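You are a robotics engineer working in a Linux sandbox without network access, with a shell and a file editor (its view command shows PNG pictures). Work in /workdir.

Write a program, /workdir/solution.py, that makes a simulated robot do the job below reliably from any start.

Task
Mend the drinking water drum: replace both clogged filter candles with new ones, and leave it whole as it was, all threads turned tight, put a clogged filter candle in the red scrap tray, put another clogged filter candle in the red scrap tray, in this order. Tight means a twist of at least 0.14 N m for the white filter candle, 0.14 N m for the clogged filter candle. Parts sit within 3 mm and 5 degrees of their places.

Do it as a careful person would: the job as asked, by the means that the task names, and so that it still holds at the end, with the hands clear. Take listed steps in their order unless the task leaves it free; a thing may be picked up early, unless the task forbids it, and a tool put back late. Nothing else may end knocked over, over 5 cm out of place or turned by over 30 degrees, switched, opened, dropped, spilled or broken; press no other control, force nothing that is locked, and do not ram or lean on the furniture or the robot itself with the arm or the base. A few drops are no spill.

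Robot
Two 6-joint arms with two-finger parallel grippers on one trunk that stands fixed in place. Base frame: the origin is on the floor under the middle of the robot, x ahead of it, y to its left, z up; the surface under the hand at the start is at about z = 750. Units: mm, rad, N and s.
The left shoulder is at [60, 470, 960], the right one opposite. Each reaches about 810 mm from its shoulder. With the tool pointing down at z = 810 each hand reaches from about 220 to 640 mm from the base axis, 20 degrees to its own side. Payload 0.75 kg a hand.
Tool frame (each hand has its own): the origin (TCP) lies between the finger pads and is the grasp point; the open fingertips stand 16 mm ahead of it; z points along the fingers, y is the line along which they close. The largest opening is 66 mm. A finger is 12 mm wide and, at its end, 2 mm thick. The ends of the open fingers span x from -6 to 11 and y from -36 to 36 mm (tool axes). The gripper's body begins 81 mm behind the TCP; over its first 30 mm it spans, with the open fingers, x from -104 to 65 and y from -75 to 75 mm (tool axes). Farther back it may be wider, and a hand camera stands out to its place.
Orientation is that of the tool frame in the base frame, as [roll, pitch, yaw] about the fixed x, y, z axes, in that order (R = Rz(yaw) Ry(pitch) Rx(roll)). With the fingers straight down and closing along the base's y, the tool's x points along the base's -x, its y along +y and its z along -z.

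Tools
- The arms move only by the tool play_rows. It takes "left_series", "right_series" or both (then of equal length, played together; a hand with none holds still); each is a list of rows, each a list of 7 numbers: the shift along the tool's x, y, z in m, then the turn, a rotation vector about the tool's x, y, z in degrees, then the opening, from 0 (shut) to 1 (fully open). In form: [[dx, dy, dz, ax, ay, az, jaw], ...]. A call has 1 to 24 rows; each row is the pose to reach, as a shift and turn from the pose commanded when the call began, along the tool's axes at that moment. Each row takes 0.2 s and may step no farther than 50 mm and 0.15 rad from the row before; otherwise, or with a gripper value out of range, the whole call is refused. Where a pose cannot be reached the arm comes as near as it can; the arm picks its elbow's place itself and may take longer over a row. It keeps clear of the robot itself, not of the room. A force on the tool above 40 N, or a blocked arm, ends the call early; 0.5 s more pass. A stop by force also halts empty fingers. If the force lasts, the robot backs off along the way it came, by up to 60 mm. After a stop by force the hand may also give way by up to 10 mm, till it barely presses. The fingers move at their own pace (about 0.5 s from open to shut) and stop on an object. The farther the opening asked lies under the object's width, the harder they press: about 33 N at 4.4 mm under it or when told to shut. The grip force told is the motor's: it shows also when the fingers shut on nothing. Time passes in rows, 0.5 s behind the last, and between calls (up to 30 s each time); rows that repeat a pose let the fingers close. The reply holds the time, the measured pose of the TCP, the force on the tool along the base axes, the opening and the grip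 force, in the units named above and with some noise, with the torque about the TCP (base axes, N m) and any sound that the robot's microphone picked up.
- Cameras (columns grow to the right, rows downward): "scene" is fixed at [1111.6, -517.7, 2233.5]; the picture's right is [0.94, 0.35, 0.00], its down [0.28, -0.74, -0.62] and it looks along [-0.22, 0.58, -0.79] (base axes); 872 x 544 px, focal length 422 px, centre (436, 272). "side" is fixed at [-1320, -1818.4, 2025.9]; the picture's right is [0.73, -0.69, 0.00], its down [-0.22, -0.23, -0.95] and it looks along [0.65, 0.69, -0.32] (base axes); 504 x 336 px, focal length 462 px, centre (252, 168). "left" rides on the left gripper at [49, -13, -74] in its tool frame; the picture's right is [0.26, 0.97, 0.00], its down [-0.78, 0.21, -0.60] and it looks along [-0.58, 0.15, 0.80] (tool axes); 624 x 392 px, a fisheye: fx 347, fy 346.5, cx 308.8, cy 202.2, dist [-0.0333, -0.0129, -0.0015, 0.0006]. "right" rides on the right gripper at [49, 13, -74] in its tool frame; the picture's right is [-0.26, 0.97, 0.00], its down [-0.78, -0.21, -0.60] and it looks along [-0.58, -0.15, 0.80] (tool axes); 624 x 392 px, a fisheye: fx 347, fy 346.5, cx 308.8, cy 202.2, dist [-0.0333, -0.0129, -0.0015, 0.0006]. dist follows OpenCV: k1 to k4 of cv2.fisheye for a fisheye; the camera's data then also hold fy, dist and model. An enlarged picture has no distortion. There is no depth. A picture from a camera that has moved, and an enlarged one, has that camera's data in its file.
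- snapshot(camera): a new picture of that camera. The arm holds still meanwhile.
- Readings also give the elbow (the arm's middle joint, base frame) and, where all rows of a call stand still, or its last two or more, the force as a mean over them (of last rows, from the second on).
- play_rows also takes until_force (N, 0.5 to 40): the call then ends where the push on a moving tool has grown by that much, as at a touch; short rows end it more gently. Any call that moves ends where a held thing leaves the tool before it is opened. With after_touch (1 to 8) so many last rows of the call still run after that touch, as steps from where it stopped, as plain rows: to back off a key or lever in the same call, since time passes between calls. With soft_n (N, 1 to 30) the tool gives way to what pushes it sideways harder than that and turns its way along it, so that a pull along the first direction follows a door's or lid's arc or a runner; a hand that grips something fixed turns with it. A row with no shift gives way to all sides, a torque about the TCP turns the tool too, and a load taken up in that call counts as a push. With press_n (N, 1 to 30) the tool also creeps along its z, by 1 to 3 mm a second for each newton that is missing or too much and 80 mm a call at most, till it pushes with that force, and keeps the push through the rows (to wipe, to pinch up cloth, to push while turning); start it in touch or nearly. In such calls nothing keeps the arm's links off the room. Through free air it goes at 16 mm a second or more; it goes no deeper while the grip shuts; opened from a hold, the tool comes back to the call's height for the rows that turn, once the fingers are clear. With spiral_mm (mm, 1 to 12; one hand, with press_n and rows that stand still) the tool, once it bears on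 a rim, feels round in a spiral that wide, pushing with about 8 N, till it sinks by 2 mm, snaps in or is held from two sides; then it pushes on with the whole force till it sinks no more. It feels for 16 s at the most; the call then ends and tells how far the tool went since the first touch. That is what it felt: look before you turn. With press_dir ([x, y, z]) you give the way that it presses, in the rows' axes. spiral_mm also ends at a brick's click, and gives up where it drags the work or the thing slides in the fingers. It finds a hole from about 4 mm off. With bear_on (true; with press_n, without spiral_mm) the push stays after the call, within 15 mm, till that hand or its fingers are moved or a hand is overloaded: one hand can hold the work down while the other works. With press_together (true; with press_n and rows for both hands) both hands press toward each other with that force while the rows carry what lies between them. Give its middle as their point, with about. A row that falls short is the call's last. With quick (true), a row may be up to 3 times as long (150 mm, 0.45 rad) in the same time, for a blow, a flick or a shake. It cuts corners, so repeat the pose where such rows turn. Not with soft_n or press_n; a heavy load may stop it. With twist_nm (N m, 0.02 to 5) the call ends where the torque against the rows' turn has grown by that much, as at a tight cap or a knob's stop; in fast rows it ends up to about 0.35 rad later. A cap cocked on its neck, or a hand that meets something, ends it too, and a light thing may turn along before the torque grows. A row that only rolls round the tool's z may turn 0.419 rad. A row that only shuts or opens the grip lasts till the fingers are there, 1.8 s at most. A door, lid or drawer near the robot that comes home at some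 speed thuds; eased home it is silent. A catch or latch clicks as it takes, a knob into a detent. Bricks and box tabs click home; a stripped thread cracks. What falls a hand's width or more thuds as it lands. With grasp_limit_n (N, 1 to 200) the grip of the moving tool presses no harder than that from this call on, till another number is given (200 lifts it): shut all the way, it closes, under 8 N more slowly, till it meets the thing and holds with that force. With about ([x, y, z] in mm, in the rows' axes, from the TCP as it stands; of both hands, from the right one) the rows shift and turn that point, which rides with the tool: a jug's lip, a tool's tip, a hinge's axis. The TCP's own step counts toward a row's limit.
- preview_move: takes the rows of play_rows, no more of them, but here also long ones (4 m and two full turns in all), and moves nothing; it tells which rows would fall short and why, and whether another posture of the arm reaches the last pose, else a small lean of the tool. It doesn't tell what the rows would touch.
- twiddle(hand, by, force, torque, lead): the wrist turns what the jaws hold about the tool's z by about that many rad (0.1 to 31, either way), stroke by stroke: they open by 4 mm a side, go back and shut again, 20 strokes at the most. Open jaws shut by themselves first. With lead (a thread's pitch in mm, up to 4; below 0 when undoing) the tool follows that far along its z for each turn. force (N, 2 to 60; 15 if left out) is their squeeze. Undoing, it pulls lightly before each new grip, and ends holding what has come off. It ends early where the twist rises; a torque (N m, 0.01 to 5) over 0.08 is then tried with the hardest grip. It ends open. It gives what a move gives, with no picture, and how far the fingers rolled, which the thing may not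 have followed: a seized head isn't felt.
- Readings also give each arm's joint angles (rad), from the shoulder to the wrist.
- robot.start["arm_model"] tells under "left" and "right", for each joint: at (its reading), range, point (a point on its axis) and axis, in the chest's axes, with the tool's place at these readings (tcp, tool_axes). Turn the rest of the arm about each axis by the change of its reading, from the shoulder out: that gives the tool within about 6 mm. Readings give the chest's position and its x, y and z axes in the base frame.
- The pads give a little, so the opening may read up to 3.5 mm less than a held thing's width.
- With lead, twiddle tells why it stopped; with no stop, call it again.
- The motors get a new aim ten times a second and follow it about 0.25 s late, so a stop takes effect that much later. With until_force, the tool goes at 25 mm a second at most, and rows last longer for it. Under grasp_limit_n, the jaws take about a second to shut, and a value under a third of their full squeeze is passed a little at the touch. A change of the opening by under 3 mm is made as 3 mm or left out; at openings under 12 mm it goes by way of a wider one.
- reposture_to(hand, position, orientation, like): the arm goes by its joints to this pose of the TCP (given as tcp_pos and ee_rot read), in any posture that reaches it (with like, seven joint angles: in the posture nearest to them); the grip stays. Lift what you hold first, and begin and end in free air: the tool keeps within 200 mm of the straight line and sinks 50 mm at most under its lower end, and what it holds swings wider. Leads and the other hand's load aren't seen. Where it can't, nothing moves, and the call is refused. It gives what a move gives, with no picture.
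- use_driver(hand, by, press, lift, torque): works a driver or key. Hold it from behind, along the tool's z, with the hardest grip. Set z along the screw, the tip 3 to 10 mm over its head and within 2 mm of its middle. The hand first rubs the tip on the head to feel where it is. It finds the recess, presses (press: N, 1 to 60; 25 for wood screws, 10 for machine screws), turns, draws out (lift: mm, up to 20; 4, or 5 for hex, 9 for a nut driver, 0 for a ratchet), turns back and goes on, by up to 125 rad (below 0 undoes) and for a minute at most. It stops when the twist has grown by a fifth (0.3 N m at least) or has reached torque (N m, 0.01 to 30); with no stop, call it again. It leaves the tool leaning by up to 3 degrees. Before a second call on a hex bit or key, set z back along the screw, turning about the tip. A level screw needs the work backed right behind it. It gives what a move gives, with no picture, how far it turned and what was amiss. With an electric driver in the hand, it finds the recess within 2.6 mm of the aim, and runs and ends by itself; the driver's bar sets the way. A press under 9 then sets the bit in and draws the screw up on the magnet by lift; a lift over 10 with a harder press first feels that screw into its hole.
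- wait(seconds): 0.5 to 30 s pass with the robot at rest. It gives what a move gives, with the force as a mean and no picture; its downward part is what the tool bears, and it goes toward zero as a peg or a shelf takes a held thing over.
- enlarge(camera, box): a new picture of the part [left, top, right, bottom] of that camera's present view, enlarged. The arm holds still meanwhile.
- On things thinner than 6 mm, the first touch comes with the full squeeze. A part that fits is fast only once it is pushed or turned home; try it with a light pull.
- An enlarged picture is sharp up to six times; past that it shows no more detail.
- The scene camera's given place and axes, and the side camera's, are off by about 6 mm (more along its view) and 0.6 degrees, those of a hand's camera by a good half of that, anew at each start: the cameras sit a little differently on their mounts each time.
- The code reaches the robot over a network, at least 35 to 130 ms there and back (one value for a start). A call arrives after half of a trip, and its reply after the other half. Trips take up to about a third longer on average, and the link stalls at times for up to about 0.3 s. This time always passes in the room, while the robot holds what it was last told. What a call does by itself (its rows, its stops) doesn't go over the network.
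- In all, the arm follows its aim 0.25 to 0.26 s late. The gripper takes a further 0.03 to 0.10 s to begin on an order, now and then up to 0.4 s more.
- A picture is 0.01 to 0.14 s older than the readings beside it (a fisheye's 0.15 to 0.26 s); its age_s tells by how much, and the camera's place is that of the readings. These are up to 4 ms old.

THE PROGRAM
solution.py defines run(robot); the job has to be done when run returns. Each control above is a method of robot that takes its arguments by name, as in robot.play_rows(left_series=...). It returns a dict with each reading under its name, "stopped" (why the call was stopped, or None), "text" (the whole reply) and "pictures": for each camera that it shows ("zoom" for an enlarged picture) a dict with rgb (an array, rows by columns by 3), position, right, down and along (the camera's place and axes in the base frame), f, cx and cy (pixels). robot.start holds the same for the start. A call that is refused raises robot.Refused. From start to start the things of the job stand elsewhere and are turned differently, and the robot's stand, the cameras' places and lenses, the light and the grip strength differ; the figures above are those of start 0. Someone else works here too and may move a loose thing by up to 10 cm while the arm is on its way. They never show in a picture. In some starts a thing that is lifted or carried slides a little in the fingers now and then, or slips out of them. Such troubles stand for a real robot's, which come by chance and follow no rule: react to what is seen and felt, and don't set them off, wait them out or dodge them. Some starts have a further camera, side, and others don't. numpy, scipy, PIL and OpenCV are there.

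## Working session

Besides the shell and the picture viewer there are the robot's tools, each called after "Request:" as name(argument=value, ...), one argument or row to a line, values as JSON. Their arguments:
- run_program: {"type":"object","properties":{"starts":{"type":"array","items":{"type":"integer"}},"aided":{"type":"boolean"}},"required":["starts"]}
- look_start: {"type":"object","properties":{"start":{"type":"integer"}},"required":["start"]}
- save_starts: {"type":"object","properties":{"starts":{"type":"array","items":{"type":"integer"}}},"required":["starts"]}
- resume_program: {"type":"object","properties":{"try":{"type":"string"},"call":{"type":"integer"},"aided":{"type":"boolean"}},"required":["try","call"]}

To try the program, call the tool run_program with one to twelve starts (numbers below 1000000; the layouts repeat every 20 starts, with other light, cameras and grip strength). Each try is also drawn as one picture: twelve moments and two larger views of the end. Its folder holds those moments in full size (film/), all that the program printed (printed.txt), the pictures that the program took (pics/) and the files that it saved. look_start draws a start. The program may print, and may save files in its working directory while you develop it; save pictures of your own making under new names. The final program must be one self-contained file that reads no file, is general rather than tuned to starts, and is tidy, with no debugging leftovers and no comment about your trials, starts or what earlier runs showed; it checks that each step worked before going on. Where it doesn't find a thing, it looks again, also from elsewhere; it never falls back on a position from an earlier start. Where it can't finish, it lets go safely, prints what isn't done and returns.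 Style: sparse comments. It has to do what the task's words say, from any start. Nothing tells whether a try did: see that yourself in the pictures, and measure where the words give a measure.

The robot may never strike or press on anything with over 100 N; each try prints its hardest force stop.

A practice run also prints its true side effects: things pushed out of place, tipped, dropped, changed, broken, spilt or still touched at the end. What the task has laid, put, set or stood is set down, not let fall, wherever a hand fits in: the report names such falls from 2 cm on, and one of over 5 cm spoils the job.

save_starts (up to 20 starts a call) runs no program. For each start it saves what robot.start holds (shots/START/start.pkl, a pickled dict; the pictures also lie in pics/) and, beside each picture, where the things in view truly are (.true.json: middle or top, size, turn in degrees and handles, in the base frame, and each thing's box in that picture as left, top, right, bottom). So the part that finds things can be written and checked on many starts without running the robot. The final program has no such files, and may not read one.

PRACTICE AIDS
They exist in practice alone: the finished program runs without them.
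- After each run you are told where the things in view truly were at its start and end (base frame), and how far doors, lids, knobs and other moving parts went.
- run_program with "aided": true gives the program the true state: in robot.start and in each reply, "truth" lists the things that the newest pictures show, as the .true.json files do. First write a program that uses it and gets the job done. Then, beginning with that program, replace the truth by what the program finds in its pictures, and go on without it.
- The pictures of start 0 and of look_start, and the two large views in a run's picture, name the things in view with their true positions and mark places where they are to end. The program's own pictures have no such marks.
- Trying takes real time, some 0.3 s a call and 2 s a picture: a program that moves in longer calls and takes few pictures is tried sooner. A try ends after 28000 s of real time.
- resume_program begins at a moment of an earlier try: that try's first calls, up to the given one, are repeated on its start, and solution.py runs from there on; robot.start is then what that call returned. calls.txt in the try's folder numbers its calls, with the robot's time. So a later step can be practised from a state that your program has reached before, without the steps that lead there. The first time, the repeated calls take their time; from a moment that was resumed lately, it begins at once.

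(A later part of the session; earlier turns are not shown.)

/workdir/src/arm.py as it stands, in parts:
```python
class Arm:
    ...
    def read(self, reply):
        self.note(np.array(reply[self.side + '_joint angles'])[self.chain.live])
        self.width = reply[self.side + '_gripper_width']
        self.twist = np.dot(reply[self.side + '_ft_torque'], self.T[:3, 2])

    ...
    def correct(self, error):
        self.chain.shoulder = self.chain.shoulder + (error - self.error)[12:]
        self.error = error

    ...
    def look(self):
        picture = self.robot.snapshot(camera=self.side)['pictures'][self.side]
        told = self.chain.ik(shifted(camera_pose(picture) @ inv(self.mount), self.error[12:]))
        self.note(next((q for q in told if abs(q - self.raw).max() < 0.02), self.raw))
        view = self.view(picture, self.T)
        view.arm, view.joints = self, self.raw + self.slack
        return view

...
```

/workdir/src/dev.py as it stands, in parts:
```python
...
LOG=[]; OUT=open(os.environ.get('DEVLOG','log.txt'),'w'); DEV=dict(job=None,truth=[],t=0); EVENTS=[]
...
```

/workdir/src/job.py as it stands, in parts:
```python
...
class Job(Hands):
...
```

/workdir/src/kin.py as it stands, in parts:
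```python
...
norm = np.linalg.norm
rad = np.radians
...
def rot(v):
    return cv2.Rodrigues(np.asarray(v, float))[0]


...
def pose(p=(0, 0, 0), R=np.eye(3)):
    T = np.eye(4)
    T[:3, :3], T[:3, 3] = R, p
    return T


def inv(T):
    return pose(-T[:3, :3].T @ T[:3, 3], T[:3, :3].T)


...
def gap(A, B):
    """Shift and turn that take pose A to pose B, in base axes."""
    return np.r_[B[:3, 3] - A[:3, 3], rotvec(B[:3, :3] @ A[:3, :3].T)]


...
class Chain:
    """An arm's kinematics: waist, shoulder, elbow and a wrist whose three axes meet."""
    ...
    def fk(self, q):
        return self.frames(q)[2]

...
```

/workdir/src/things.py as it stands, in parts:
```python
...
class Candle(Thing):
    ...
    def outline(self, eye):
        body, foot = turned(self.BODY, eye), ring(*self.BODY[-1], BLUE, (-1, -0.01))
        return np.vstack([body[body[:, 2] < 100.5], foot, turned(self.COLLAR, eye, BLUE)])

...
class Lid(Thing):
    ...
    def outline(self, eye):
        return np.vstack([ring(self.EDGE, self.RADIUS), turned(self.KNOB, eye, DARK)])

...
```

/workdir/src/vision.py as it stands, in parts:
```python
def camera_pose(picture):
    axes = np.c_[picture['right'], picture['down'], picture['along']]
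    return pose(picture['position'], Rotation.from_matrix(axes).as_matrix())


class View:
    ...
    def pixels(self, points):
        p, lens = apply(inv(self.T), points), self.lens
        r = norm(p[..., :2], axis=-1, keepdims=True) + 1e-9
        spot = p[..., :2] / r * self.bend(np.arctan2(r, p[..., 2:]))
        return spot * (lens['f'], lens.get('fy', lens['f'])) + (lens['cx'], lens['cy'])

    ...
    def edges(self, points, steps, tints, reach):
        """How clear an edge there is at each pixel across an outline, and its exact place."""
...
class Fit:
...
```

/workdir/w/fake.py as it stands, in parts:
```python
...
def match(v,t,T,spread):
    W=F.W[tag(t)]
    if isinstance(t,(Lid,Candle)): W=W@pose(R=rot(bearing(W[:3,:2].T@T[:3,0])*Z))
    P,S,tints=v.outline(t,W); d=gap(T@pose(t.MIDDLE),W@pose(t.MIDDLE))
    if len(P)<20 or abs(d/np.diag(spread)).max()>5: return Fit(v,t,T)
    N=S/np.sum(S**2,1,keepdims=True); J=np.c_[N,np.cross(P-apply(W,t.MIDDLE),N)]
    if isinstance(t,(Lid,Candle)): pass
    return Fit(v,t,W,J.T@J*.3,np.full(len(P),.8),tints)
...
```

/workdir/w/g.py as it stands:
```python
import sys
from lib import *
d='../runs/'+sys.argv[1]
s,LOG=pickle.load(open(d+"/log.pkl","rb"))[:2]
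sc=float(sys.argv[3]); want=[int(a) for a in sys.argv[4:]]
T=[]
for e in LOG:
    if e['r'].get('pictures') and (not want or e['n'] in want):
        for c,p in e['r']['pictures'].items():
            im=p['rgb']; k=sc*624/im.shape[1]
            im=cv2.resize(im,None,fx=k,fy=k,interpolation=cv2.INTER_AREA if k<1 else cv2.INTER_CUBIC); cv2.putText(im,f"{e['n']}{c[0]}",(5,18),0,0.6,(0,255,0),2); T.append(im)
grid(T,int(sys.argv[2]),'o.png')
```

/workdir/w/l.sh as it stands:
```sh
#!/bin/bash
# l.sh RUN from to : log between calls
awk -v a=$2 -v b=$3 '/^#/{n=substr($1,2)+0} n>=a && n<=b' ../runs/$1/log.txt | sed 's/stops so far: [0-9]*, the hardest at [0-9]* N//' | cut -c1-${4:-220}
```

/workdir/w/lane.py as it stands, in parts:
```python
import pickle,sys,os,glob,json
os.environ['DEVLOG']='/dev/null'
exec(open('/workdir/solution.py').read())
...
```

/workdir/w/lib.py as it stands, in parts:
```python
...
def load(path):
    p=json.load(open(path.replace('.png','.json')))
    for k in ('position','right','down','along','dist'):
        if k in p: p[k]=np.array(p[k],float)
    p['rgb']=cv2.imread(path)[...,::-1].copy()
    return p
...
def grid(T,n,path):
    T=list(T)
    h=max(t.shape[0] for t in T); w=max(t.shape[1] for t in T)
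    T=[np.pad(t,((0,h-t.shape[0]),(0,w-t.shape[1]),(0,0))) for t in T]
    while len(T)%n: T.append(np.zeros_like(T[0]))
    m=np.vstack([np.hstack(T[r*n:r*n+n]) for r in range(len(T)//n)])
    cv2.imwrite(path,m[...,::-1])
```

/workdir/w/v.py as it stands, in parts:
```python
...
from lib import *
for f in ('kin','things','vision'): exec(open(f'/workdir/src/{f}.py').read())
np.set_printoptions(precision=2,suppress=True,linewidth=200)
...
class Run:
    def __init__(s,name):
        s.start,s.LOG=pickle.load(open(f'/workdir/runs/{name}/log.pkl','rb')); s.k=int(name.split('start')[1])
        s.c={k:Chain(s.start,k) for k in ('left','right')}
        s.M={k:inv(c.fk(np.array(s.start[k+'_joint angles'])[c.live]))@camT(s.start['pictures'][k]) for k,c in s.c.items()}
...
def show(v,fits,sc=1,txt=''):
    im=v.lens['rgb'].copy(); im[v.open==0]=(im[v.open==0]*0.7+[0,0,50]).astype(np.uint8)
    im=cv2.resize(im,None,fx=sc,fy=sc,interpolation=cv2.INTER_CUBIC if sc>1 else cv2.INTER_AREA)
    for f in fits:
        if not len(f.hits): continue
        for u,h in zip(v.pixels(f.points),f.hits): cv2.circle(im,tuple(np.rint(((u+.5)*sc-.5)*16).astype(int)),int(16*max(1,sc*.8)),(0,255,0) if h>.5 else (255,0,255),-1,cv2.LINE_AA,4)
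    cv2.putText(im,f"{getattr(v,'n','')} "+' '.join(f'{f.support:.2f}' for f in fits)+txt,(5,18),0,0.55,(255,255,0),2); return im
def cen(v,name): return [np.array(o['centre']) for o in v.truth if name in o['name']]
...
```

```bash
cd /workdir/w && ./l.sh 013_start10 515 545 230; echo ...; ./l.sh 013_start10 684 699 250;  echo; ./l.sh 013_start2 150 163 230
```

```text
#515 t746.7 hand_over.move r 2 [443.4, -97.6, 858.0] q [0.7  0.66 1.29 0.22 1.09 2.04] F [-1.5, -0.6, 2.4] Mz 0.02 w 43.7 
#516 t747.7 hand_over.press r 2 [442.3, -98.1, 857.2] q [0.7  0.66 1.29 0.22 1.09 2.04] F [9.7, 9.4, 0.2] Mz 0.03 w 43.7 
     plan [ 0.75  0.58  1.3   0.76  0.77 -1.15] [442. -65. 891.] [ 0.06 -0.71 -0.7 ]
#517 t748.9 close_on.grip l 2 [333.2, 389.4, 1278.6] q [ 0.29 -0.47  1.4   0.    1.52  0.02] F [2.4, -0.5, 1.2] Mz -0.02 w 65.6 
#518 t750.3 go.jump l 0 [442.1, 173.1, 1155.8] q [ 0.52  0.04  1.35  0.38  1.15 -0.58] F [-11.8, 7.4, -8.8] Mz -0.15 w 65.6 
#519 t751.7 go.jump l 0 [437.2, -12.3, 938.2] q [ 0.75  0.59  1.3   0.77  0.78 -1.17] F [-12.4, 11.8, 0.4] Mz -0.26 w 65.6 
#520 SNAP l close_on.see drum[718,314,780]y-89t0 whit[442,-97,862]y23t47 whit[534,90,849]y139t0 clog[538,-142,783]y-54t92 clog[510,-43,783]y-49t92 DRUM[531,140,838]y-87t0 red[573,-335,786]y-90t0 filt[846,-56,892]y-90t0
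     track new1 0.61/96 [444.4 -98.  862.8] tilt 47.5 err [ 2.4 -1.   0.8] moved [-0.  -3.5 -0.2] 
#521 t753.3 close_on.move l 3 [439.6, -35.7, 918.5] q [ 0.76  0.69  1.23  0.84  0.76 -1.22] F [-13.6, 14.4, 1.6] Mz -0.18 w 65.6 
#522 SNAP l close_on.see drum[718,314,780]y-89t0 whit[442,-97,862]y23t47 whit[534,90,849]y139t0 clog[538,-142,783]y-54t92 clog[510,-43,783]y-49t92 DRUM[531,140,838]y-87t0 red[573,-335,786]y-90t0 filt[846,-56,892]y-90t0
     track new1 0.69/120 [444.2 -97.7 863.6] tilt 47.4 err [ 2.2 -0.7  1.6] moved [-0.4  0.2  1. ] 
#523 t755.1 close_on.move l 5 [441.9, -65.9, 886.2] q [ 0.81  0.81  1.09  0.79  0.74 -1.14] F [-15.7, 18.0, 1.7] Mz -0.18 w 65.6 
#524 t756.1 close_on.move l 2 [440.5, -70.0, 891.1] q [ 0.81  0.81  1.08  0.81  0.74 -1.16] F [-6.3, 7.4, 2.3] Mz -0.12 w 65.6 
#525 t757.1 close_on.move l 2 [439.9, -68.5, 887.1] q [ 0.81  0.82  1.1   0.83  0.73 -1.18] F [4.3, -5.2, 5.8] Mz -0.31 w 65.6 
#526 t758.1 close_on.move l 2 [442.4, -65.4, 885.9] q [ 0.8   0.82  1.09  0.8   0.74 -1.13] F [-13.1, 12.1, -2.8] Mz 0.31 w 65.6 
#527 t759.1 close_on.move l 2 [443.1, -67.3, 888.3] q [ 0.8   0.82  1.09  0.81  0.73 -1.16] F [-6.9, 6.7, -1.3] Mz 0.27 w 65.6 
#528 t760.8 shut.grip l 2 [441.4, -68.5, 888.4] q [ 0.81  0.82  1.09  0.81  0.74 -1.16] F [-9.3, 7.0, 0.7] Mz 0.43 w 46.1 
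#529 t761.8 release.press r 2 [442.8, -99.6, 856.6] q [0.7  0.65 1.29 0.22 1.09 2.05] F [12.5, 10.8, 1.2] Mz -0.1 w 43.7 
#530 t764.1 release.grip r 2 [442.8, -99.4, 856.5] q [0.7  0.65 1.3  0.22 1.09 2.05] F [-5.0, -3.8, -0.8] Mz -0.07 w 57.6 
#531 t765.9 release.move r 6 [445.3, -121.7, 924.4] q [0.67 0.54 1.26 0.19 1.24 2.07] F [-3.2, -0.5, -7.5] Mz -0.07 w 57.6 
#532 t767.7 go.jump r 0 [442.3, -250.8, 1134.8] q [0.48 0.04 1.33 0.08 1.39 1.01] F [12.4, 8.2, 7.9] Mz -0.03 w 57.6 
#533 t769.2 go.jump r 0 [336.4, -389.2, 1278.6] q [ 0.3  -0.45  1.39 -0.03  1.53 -0.03] F [5.5, 3.4, 6.4] Mz 0.02 w 57.6 
#534 SNAP l put_in.see drum[718,314,780]y-89t0 whit[445,-98,862]y22t47 whit[534,90,849]y139t0 clog[538,-142,783]y-54t92 clog[510,-43,783]y-49t92 DRUM[531,140,838]y-87t0 red[573,-335,786]y-90t0 filt[846,-56,892]y-90t0
     track new1 0.71/127 [444.6 -99.7 863.5] tilt 47.1 err [-0.4 -1.7  1.5] moved [-1.5  1.2 -0.5] 
     plan [ 0.54  0.47  0.99  0.01  1.47 -1.  ] [531. 186. 889.] [ 0.   -0.01 -1.  ]
#535 t771.5 go.jump l 0 [464.7, -2.4, 898.4] q [ 0.72  0.76  1.06  0.57  0.96 -1.11] F [12.5, -10.3, -2.5] Mz -0.06 w 46.1  stopped (left hand): the force on the tool passed its limit at 40 N (the readings are from after the stop)
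!! TROUBLE the left arm was stopped ['put_in', 'go', 'jump', 'ended']
#536 t772.7 recover.move l 3 [459.5, -13.6, 911.4] q [ 0.73  0.76  1.04  0.59  0.97 -1.1 ] F [7.4, -5.8, -8.2] Mz -0.01 w 46.1 
== put_in [1] try 1 t772.7
#537 SNAP l put_in.see drum[718,314,780]y-89t0 whit[460,-39,880]y20t37 whit[543,116,849]y140t0 clog[538,-142,783]y-54t92 clog[510,-43,783]y-49t92 DRUM[540,166,838]y-86t0 red[573,-335,786]y-90t0 filt[846,-56,892]y-90t0
     track new1 0.70/128 [461.6 -39.7 881.2] tilt 37.0 err [ 1.6 -0.7  1.2] moved [-0.   0.1 -0. ] 
     plan [ 0.54  0.47  0.99  0.01  1.47 -1.  ] [531. 186. 889.] [ 0.   -0.01 -1.  ]
#538 t775.3 go.jump l 0 [444.9, 125.3, 1212.7] q [ 0.63  0.18  1.    0.27  1.26 -1.04] F [-1.2, -0.8, -12.1] Mz -0.01 w 46.1 
#539 t776.5 go.jump l 0 [512.0, 200.0, 1037.9] q [ 0.54  0.47  0.99  0.01  1.49 -0.98] F [-21.2, 12.2, -12.8] Mz -0.07 w 46.1 
#540 SNAP l put_in.see drum[718,314,780]y-89t0 whit[520,196,998]y28t12 whit[543,116,849]y140t0 clog[538,-142,783]y-54t92 clog[510,-43,783]y-49t92 DRUM[540,166,838]y-86t0
     track drum 0.76/120 [540.8 166.8 835.4] tilt 0.7 yaw 92.9 err [ 0.8  0.8 -2.6] moved [ 8.1 29.3 -2.6] 
     track new1 0.74/128 [ 520.7  192.8 1000.4] tilt 11.9 err [ 0.7 -3.2  2.4] moved [-0.  0. -0.] 
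#541 t778.2 put_in.move l 3 [520.5, 224.1, 1036.7] q [ 0.48  0.46  1.01  0.03  1.49 -1.08] F [24.8, -13.7, 5.0] Mz 0.05 w 46.1 
#542 t780.8 put_in.move l 10 [536.1, 217.3, 900.9] q [ 0.49  0.75  0.95 -0.    1.47 -1.05] F [-25.2, 12.7, -3.9] Mz -0.05 w 46.1 
#543 t781.8 put_in.move l 2 [537.5, 218.0, 903.5] q [ 0.48  0.75  0.95  0.01  1.48 -1.04] F [15.1, -8.5, -3.2] Mz -0.03 w 46.1 
#544 t782.8 put_in.move l 2 [538.2, 217.9, 905.2] q [ 0.48  0.74  0.94  0.01  1.48 -1.04] F [-0.6, -0.8, -7.7] Mz -0.01 w 46.1 
#545 SNAP l gauge.see drum[718,314,780]y-89t0 whit[538,218,864]y28t1 whit[543,116,849]y140t0 clog[538,-142,783]y-54t92 clog[510,-43,783]y-49t92 DRUM[540,166,838]y-86t0 filt[846,-56,892]y-90t0
     track drum 0.68/154 [542.8 164.6 839.4] tilt 0.3 yaw 93.2 err [ 2.8 -1.4  1.4] moved [ 1.3 -1.7  1.4] 
     track new1 0.69/126 [540.4 216.3 866.1] tilt 0.6 err [ 2.4 -1.7  2.1] moved [ 0.  -0.3 -0.3] 
     gauge [ 2.1 15.5]
...
#684 SNAP r close_on.see drum[552,163,930]y-87t0 whit[549,213,849]y26t0 whit[551,113,849]y137t0 clog[538,-142,784]y-54t92 clog[510,-43,783]y-49t92 red[573,-335,786]y-90t0 DRUM[550,163,838]y-89t0 filt[846,-56,892]y-90t0
     track clogged1 0.88/131 [ 539.5 -143.2  782.3] tilt 88.9 err [ 1.5 -1.2 -1.7] moved [ 1.4 -1.  -2.5] 
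#685 t984.6 close_on.move r 3 [530.6, -149.6, 821.8] q [ 0.6   0.71  1.33 -0.02  0.78 -0.03] F [-14.1, -8.5, 1.5] Mz -0.05 w 65.6 
#686 SNAP r close_on.see drum[552,163,930]y-87t0 whit[549,213,849]y26t0 whit[551,113,849]y137t0 clog[538,-142,784]y-54t92 clog[510,-43,783]y-49t92 red[573,-335,786]y-90t0 DRUM[550,163,838]y-89t0 filt[846,-56,892]y-90t0
     track clogged1 0.88/154 [ 539.  -142.   785.8] tilt 88.3 err [1.  0.  1.8] moved [-0.5  1.2  3.4] 
#687 t986.4 close_on.move r 5 [539.9, -140.2, 782.2] q [ 0.61  0.82  1.28 -0.03  0.73  0.  ] F [-15.4, -9.4, 3.8] Mz -0.02 w 65.6 
#688 t987.4 close_on.move r 2 [541.7, -138.8, 784.0] q [ 0.61  0.82  1.27 -0.03  0.73 -0.03] F [-10.8, -8.5, 4.0] Mz -0.05 w 65.6 
#689 t988.4 close_on.move r 2 [537.5, -139.6, 780.4] q [ 0.61  0.82  1.28 -0.02  0.73 -0.03] F [3.9, 2.2, 3.5] Mz 0.03 w 65.6 
#690 t989.4 close_on.move r 2 [539.7, -140.0, 782.1] q [ 0.61  0.82  1.27 -0.03  0.73  0.  ] F [-12.2, -9.3, 2.8] Mz -0.02 w 65.6 
#691 t990.4 close_on.move r 2 [541.5, -138.8, 783.8] q [ 0.61  0.82  1.27 -0.03  0.73 -0.02] F [-16.5, -9.9, 3.4] Mz 0.02 w 65.6 
#692 t991.6 shut.grip r 2 [542.4, -137.9, 784.1] q [ 0.61  0.82  1.27 -0.02  0.72 -0.03] F [-1.0, 0.2, 3.0] Mz -0.06 w 45.6 
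#693 t993.4 pick_up.move r 6 [538.7, -141.7, 824.2] q [ 0.61  0.75  1.24 -0.02  0.85 -0.03] F [-2.3, -0.5, -9.8] Mz -0.01 w 45.6 
     plan [ 0.34  0.38  1.11 -0.    1.65  0.32] [ 499. -317. 1044.] [ 0. -0. -1.]
#694 t995.3 go.jump r 0 [530.7, -259.0, 982.0] q [ 0.43  0.49  1.13 -0.02  1.41  0.2 ] F [3.2, 3.2, 5.3] Mz -0.03 w 0.0  stopped (right hand): the held thing left the tool; the commanded pose is now the measured one
!! TROUBLE the clogged candle slipped out of the right hand ['scrap', 'seek', 'look_at', 'go', 'jump', 'ended', 'check_loads']
#695 t996.4 release.press r 2 [532.3, -256.7, 979.8] q [ 0.43  0.49  1.14 -0.03  1.39  0.2 ] F [10.8, 3.7, 0.2] Mz 0.02 w 0.0 
#696 t998.2 release.grip r 2 [532.4, -257.1, 979.8] q [ 0.43  0.49  1.14 -0.03  1.39  0.2 ] F [4.3, 1.5, 2.7] Mz -0.02 w 57.8 
#697 t1000.0 release.move r 6 [523.2, -261.1, 1055.8] q [ 0.43  0.44  0.96 -0.03  1.58  0.2 ] F [-2.4, -2.1, -9.1] Mz 0.0 w 57.8 
== scrap ['clogged1'] try 1 t1000.0
     plan [0.27 0.53 0.96 0.32 1.77 0.6 ] [ 503. -284. 1025.] [-0.2   0.26 -0.94]
#698 t1002.3 go.jump r 0 [500.4, -286.4, 1028.7] q [0.27 0.53 0.94 0.3  1.81 0.59] F [-22.2, -6.2, -9.0] Mz -0.09 w 57.8 
#699 SNAP r seek.look_at drum[552,163,930]y-87t0 whit[549,213,849]y26t0 whit[551,113,849]y137t0 clog[592,-406,788]y105t92 clog[510,-43,783]y-49t92 red[571,-336,786]y-90t0 filt[846,-56,892]y-90t0
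     find clogged1 0.63/41 [ 594.5 -406.6  782. ] tilt 89.9 err [ 2.5 -0.6 -6. ]
     track clogged1 0.63/41 [ 594.1 -406.4  782.8] tilt 89.7 err [ 2.1 -0.4 -5.2] moved [-0.4  0.2  0.7] 

#150 t228.5 lower.move r 5 [494.3, 53.6, 786.4] q [0.87 1.06 0.84 0.02 0.68 0.03] F [-14.5, -17.8, 7.2] Mz 0.05 w 44.0
#151 t229.4 release.press r 2 [496.8, 53.5, 787.2] q [0.87 1.06 0.84 0.   0.68 0.04] F [-3.1, -4.2, -2.3] Mz -0.06 w 44.0
#152 t230.6 release.grip r 2 [496.6, 54.4, 787.7] q [0.87 1.06 0.84 0.01 0.68 0.04] F [4.6, 5.0, -1.1] Mz -0.03 w 57.7
#153 t232.4 release.move r 6 [475.1, 28.2, 851.8] q [0.87 0.81 1.11 0.01 0.65 0.04] F [14.4, 17.4, -3.0] Mz 0.0 w 57.7
#154 SNAP r lay.see drum[708,426,780]y-90t0 whit[435,-195,826]y-90t0 whit[435,-285,826]y-90t0 clog[494,46,783]y141t92 DRUM[528,251,838]y-91t0 red[573,-235,786]y-90t0 filt[846,44,892]y-90t0
     track clogged0 0.83/121 [492.3  46.5 785.9] tilt 88.1 err [-1.7  0.5  2.9] moved [2.6 2.  1.8] 
== put_in [0] try 0 t232.4
     plan [0.15 0.16 2.69 2.46 0.81 0.21] [ 432. -288.  882.] [ 0.66  0.56 -0.5 ]
#155 t235.1 close_on.grip r 2 [475.0, 27.8, 852.3] q [ 0.88  0.81  1.11 -0.01  0.65  0.05] F [6.6, 5.9, -5.4] Mz -0.01 w 65.9
#156 t240.6 go.jump r 0 [413.4, -132.0, 1062.9] q [0.51 0.02 1.9  1.23 0.71 0.15] F [11.2, 8.1, 1.1] Mz -0.08 w 65.9
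#157 t242.8 go.jump r 0 [394.1, -338.5, 1013.5] q [ 0.14 -0.3   2.7   2.5   0.77  0.22] F [10.6, 0.0, -3.6] Mz 0.11 w 65.9
#158 t244.1 go.jump r 0 [381.2, -333.0, 859.3] q [0.15 0.14 2.7  2.48 0.78 0.22] F [-8.0, -2.1, 3.3] Mz 0.02 w 65.9
#159 SNAP r close_on.see drum[708,426,780]y-90t0 whit[435,-195,826]y-90t0 whit[435,-285,826]y-90t0 clog[529,301,849]y-91t0 clog[494,46,783]y141t92 red[573,-235,786]y-90t0
     track new0 0.90/122 [ 435.  -287.7  825. ] tilt 0.5 err [ 0.  -2.7 -1. ] moved [ 3.1  0.5 -1.8] 
#160 t245.4 close_on.move r 3 [403.8, -319.5, 833.3] q [0.21 0.29 2.61 2.6  0.8  0.13] F [-5.2, -3.3, 7.3] Mz 0.06 w 65.9
#161 SNAP r close_on.see drum[708,426,780]y-90t0 whit[435,-195,826]y-90t0 whit[435,-285,826]y-90t0 clog[494,46,783]y141t92 red[573,-235,786]y-90t0
     track new0 0.77/145 [ 435.2 -286.7  827.6] tilt 0.7 err [ 0.2 -1.7  1.6] moved [0.2 1.  2.7] 
#162 t246.6 close_on.move r 2 [402.1, -318.8, 834.3] q [0.2  0.28 2.61 2.56 0.79 0.19] F [-3.3, 0.9, -11.7] Mz -0.03 w 65.9
#163 t247.5 close_on.move r 2 [404.3, -319.7, 838.3] q [0.2  0.27 2.61 2.56 0.79 0.2 ] F [7.8, 4.1, -10.4] Mz 0.03 w 65.9
```

```bash
cd /workdir/w && python g.py 013_start10 3 0.9 308 350 377 534 537 687 689 699 102 && cp o.png o1.png && python g.py 013_start2 3 0.9 197 200 209 217 224 631 664 671 674 && python -c "
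import cv2,numpy as np
a,b=cv2.imread('o1.png'),cv2.imread('o.png'); cv2.imwrite('o.png',np.vstack([a,b]))"
```

```text
(no output)
```

View /workdir/w/o.png

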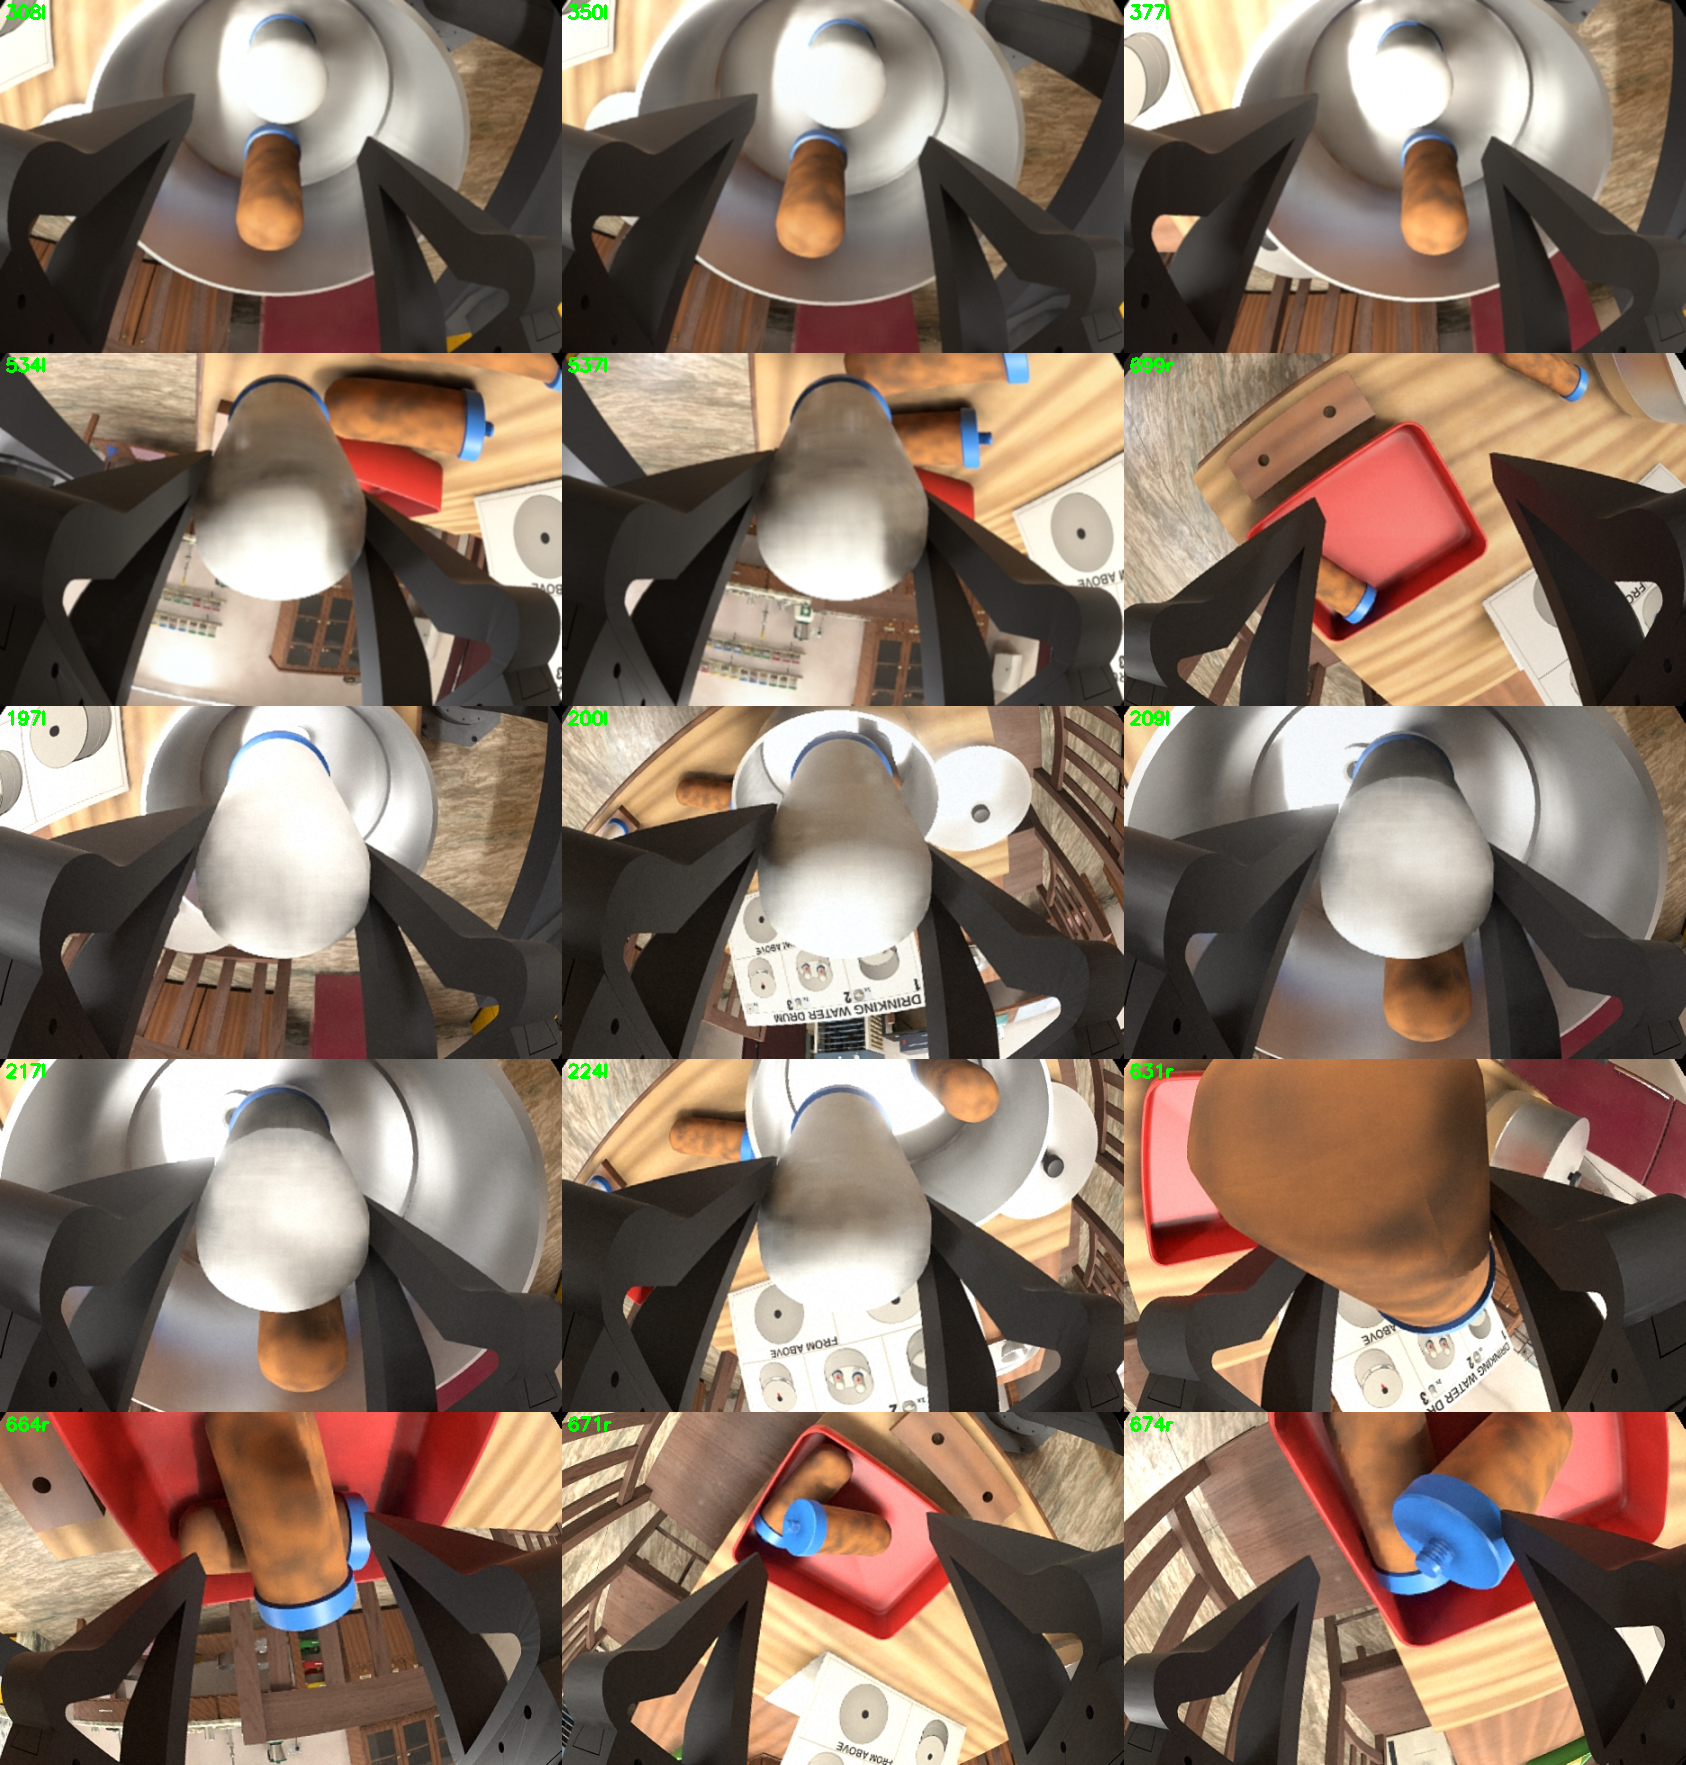

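```bash
cd /workdir/w && cat > r.py <<'E'
# helpers for full runs (3-tuple logs)
import pickle,sys,os,glob,json,time
os.environ['DEVLOG']='/dev/null'
from lib import grid
src=''.join(open(f'/workdir/src/{f}.py').read() for f in 'kin things vision arm room survey job'.split()); exec(src)
np.set_printoptions(precision=2,suppress=True,linewidth=200)
class Run:
    def __init__(s,name):
        s.name=name; s.start,s.LOG,s.EV=pickle.load(open(f'/workdir/runs/{name}/log.pkl','rb'))
        class Rb: start=s.start
        s.Rb=Rb; s.job=j=Job(Rb)
        s.T=dict(lid=j.lid,tray=j.tray,drum=j.drum,**{f'new{k}':j.new[k] for k in (0,1)},**{f'clogged{k}':j.clogged[k] for k in (0,1)})
    def state(s,n):
        "job as it was when call n was made"
        e=s.LOG[n-1]; j=s.job
        j.things=[s.T[k] for k in e['things']]
        for k,(T,lost) in e['things'].items(): s.T[k].T,s.T[k].lost=T.copy(),lost
        j.drum.candles=[c and s.T[c[0]] for c in e['sockets']]
        for c in e['sockets']:
            if c: s.T[c[0]].undone=c[1]
        for a in j.arms:
            st=e['arms'][a.side]; a.raw,a.slack,a.width,a.command,a.hold,a.jaw=st['raw'],st['slack'],st['width'],st['command'],st['hold'],st['jaw']; a.correct(st['error']); a.held=st['held'] and s.T[st['held']]
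        return e
    def view(s,n):
        e=s.state(n); a=s.job.arms[e['kw']['camera']=='right']; s.Rb.snapshot=lambda camera:e['r']
        v=a.look(); v.n=n; v.truth=e['r'].get('truth',[]); return v
def show(v,fits,sc=1,txt=''):
    im=v.lens['rgb'].copy(); im[v.open==0]=(im[v.open==0]*0.7+[0,0,50]).astype(np.uint8)
    im=cv2.resize(im,None,fx=sc,fy=sc,interpolation=cv2.INTER_CUBIC if sc>1 else cv2.INTER_AREA)
    for f in fits:
        P,S,t=v.outline(f.thing,f.T)
        if not len(P): continue
        cl,pl=v.edges(P,S,t,6); H=(cl*np.exp(-pl**2/2)).max(1)
        for u,h in zip(v.pixels(P),H): cv2.circle(im,tuple(np.rint(((u+.5)*sc-.5)*16).astype(int)),int(16*max(1.2,sc*.9)),(0,255,0) if h>.4 else (255,0,255),-1,cv2.LINE_AA,4)
    cv2.putText(im,f"{getattr(v,'n','')} "+' '.join(f'{f.support:.2f}' for f in fits)+txt,(5,18),0,0.55,(255,255,0),2); return im
E
cat > a1.py <<'E'
from r import *
for k in (0,2,8,19):
    R=Run(f'013_start{k}'); out={'reposture_to':[],'play_rows':[]}
    for i,e in enumerate(R.LOG):
        if e['name']=='snapshot' and i:
            p=R.LOG[i-1]; side=e['kw']['camera']
            if p['name']=='snapshot' or not (p['kw'].get('hand')==side or side+'_series' in p['kw']): continue
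            v=R.view(i+1); a=v.arm; pic=e['r']['pictures'][side]
            out[p['name']].append([norm(a.chain.fk(a.raw)[:3,3]-a.chain.fk(e['arms'][side]['raw'])[:3,3]),pic.get('age_s',0)])
    for n,o in out.items(): o=np.array(o); print(k,n,len(o),np.percentile(o[:,0],[50,90,100]),o[:,1].mean().round(2))
print(R.LOG[5]['r']['text']); print([ (e['r'].keys(), e['r']['text']) for e in R.LOG if e['name']=='snapshot'][3])
E
python a1.py
```

```text
0 reposture_to 72 [1.28 2.4  2.67] 0.2
0 play_rows 50 [1.51 2.36 2.91] 0.21
2 reposture_to 67 [0.88 1.57 2.42] 0.19
2 play_rows 55 [1.3  1.78 2.2 ] 0.2
8 reposture_to 48 [1.05 1.79 2.68] 0.2
8 play_rows 53 [1.47 2.47 2.97] 0.2
19 reposture_to 47 [1.33 2.15 2.56] 0.18
19 play_rows 46 [1.16 1.73 2.16] 0.2
t: 8.9
left_tcp_pos: [340.5, 384.7, 1276.6]
left_ee_rot: [-3.133, 0.688, 2.859]
left_force: [0.7, 0.4, -6.7]
left_ft_torque: [0.02, 0.35, -0.1]
left_gripper_width: 66.1
left_gripper_force: 0.1
left_joint angles: [0.297, -0.45, 0.0, 1.398, 0.0, 1.506, 0.009]
left_elbow: [-14.0, 493.0, 1256.1]
right_tcp_pos: [336.7, -386.1, 1281.0]
right_ee_rot: [-3.123, 0.705, -2.828]
right_force: [4.2, 1.2, 4.1]
right_ft_torque: [0.08, -0.04, 0.05]
right_gripper_width: 66.1
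right_gripper_force: 0.0
right_joint angles: [0.3, -0.466, 0.0, 1.4, -0.01, 1.503, -0.01]
right_elbow: [-17.9, -494.2, 1254.9]
chest position: [-0.2, 0.0, 960.2]
chest axes: [[1.0, 0.0, 0.0], [0.0, 1.0, 0.0], [0.0, 0.0, 1.0]]
(dict_keys(['stopped', 'text', 'taken', 'truth', 'pictures']), 'taken')
```

```bash
cd /workdir/w && cat > a1.py <<'E'
from r import *
def tcp(r,side): return pose(r[side+'_tcp_pos'],Rotation.from_euler('xyz',r[side+'_ee_rot']).as_matrix())
for k in (0,2,8,19):
    R=Run(f'013_start{k}'); out={'reposture_to':[],'play_rows':[]}; fk=[]
    for i,e in enumerate(R.LOG):
        if e['name']=='snapshot' and i:
            p=R.LOG[i-1]; side=e['kw']['camera']
            if p['name']=='snapshot' or not (p['kw'].get('hand')==side or side+'_series' in p['kw']): continue
            M=inv(tcp(R.start,side))@camera_pose(R.start['pictures'][side])
            d=gap(tcp(p['r'],side),camera_pose(e['r']['pictures'][side])@inv(M))
            out[p['name']].append([norm(d[:3]),np.degrees(norm(d[3:]))])
            c=Chain(R.start,side); d=gap(c.fk(np.array(p['r'][side+'_joint angles'])[c.live]),tcp(p['r'],side)); fk.append(np.r_[d[:3],np.degrees(d[3:])])
    for n,o in out.items(): o=np.array(o); print(k,n,len(o),np.percentile(o[:,0],[50,90,100]),np.percentile(o[:,1],[50,90,100]))
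    print('fk',np.mean(fk,0),np.std(fk,0))
E
python a1.py; cat > a2.py <<'E'
from r import *
R=Run('013_start2'); ims=[]
for ev in R.EV:
    if ev['kind']=='track' and ev['n'] in (197,209,217,224) and ev['tag']=='drum':
        v=R.view(ev['n']); t=R.T['drum']; f=Fit(v,t,ev['T']); f.support=ev['support']; ims.append(show(v,[f],1.3))
        o=[o for o in v.truth if o['name']=='filter drum'][0]; T=pose((o['centre'][0]-3,o['centre'][1]-1,759),rot(rad(o['yaw']+180)*Z))
        ims.append(show(v,[v.match(t,T,t.SPREAD)],1.3))
grid(ims,2,'o.png')
E
python a2.py
```

```text
0 reposture_to 72 [1.05 1.63 2.13] [0.11 0.2  0.39]
0 play_rows 50 [0.93 1.75 1.9 ] [0.07 0.11 0.41]
fk [-0.2   0.02  0.15  0.   -0.02  0.01] [0.25 0.29 0.38 0.07 0.07 0.07]
2 reposture_to 67 [0.68 1.31 1.93] [0.14 0.23 0.3 ]
2 play_rows 55 [1.02 1.64 1.88] [0.12 0.19 0.25]
fk [-0.09  0.02 -0.18 -0.01 -0.01  0.01] [0.23 0.34 0.37 0.07 0.07 0.07]
8 reposture_to 48 [0.67 1.57 2.06] [0.15 0.24 0.39]
8 play_rows 53 [0.89 1.76 1.99] [0.15 0.21 0.27]
fk [-0.35 -0.06 -0.01  0.    0.01  0.01] [0.26 0.31 0.38 0.07 0.07 0.07]
19 reposture_to 47 [0.76 1.99 2.39] [0.13 0.25 0.36]
19 play_rows 46 [0.85 1.42 1.57] [0.1  0.14 0.2 ]
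fk [ 0.2  -0.03 -0.17  0.    0.    0.  ] [0.28 0.33 0.36 0.05 0.06 0.07]
```

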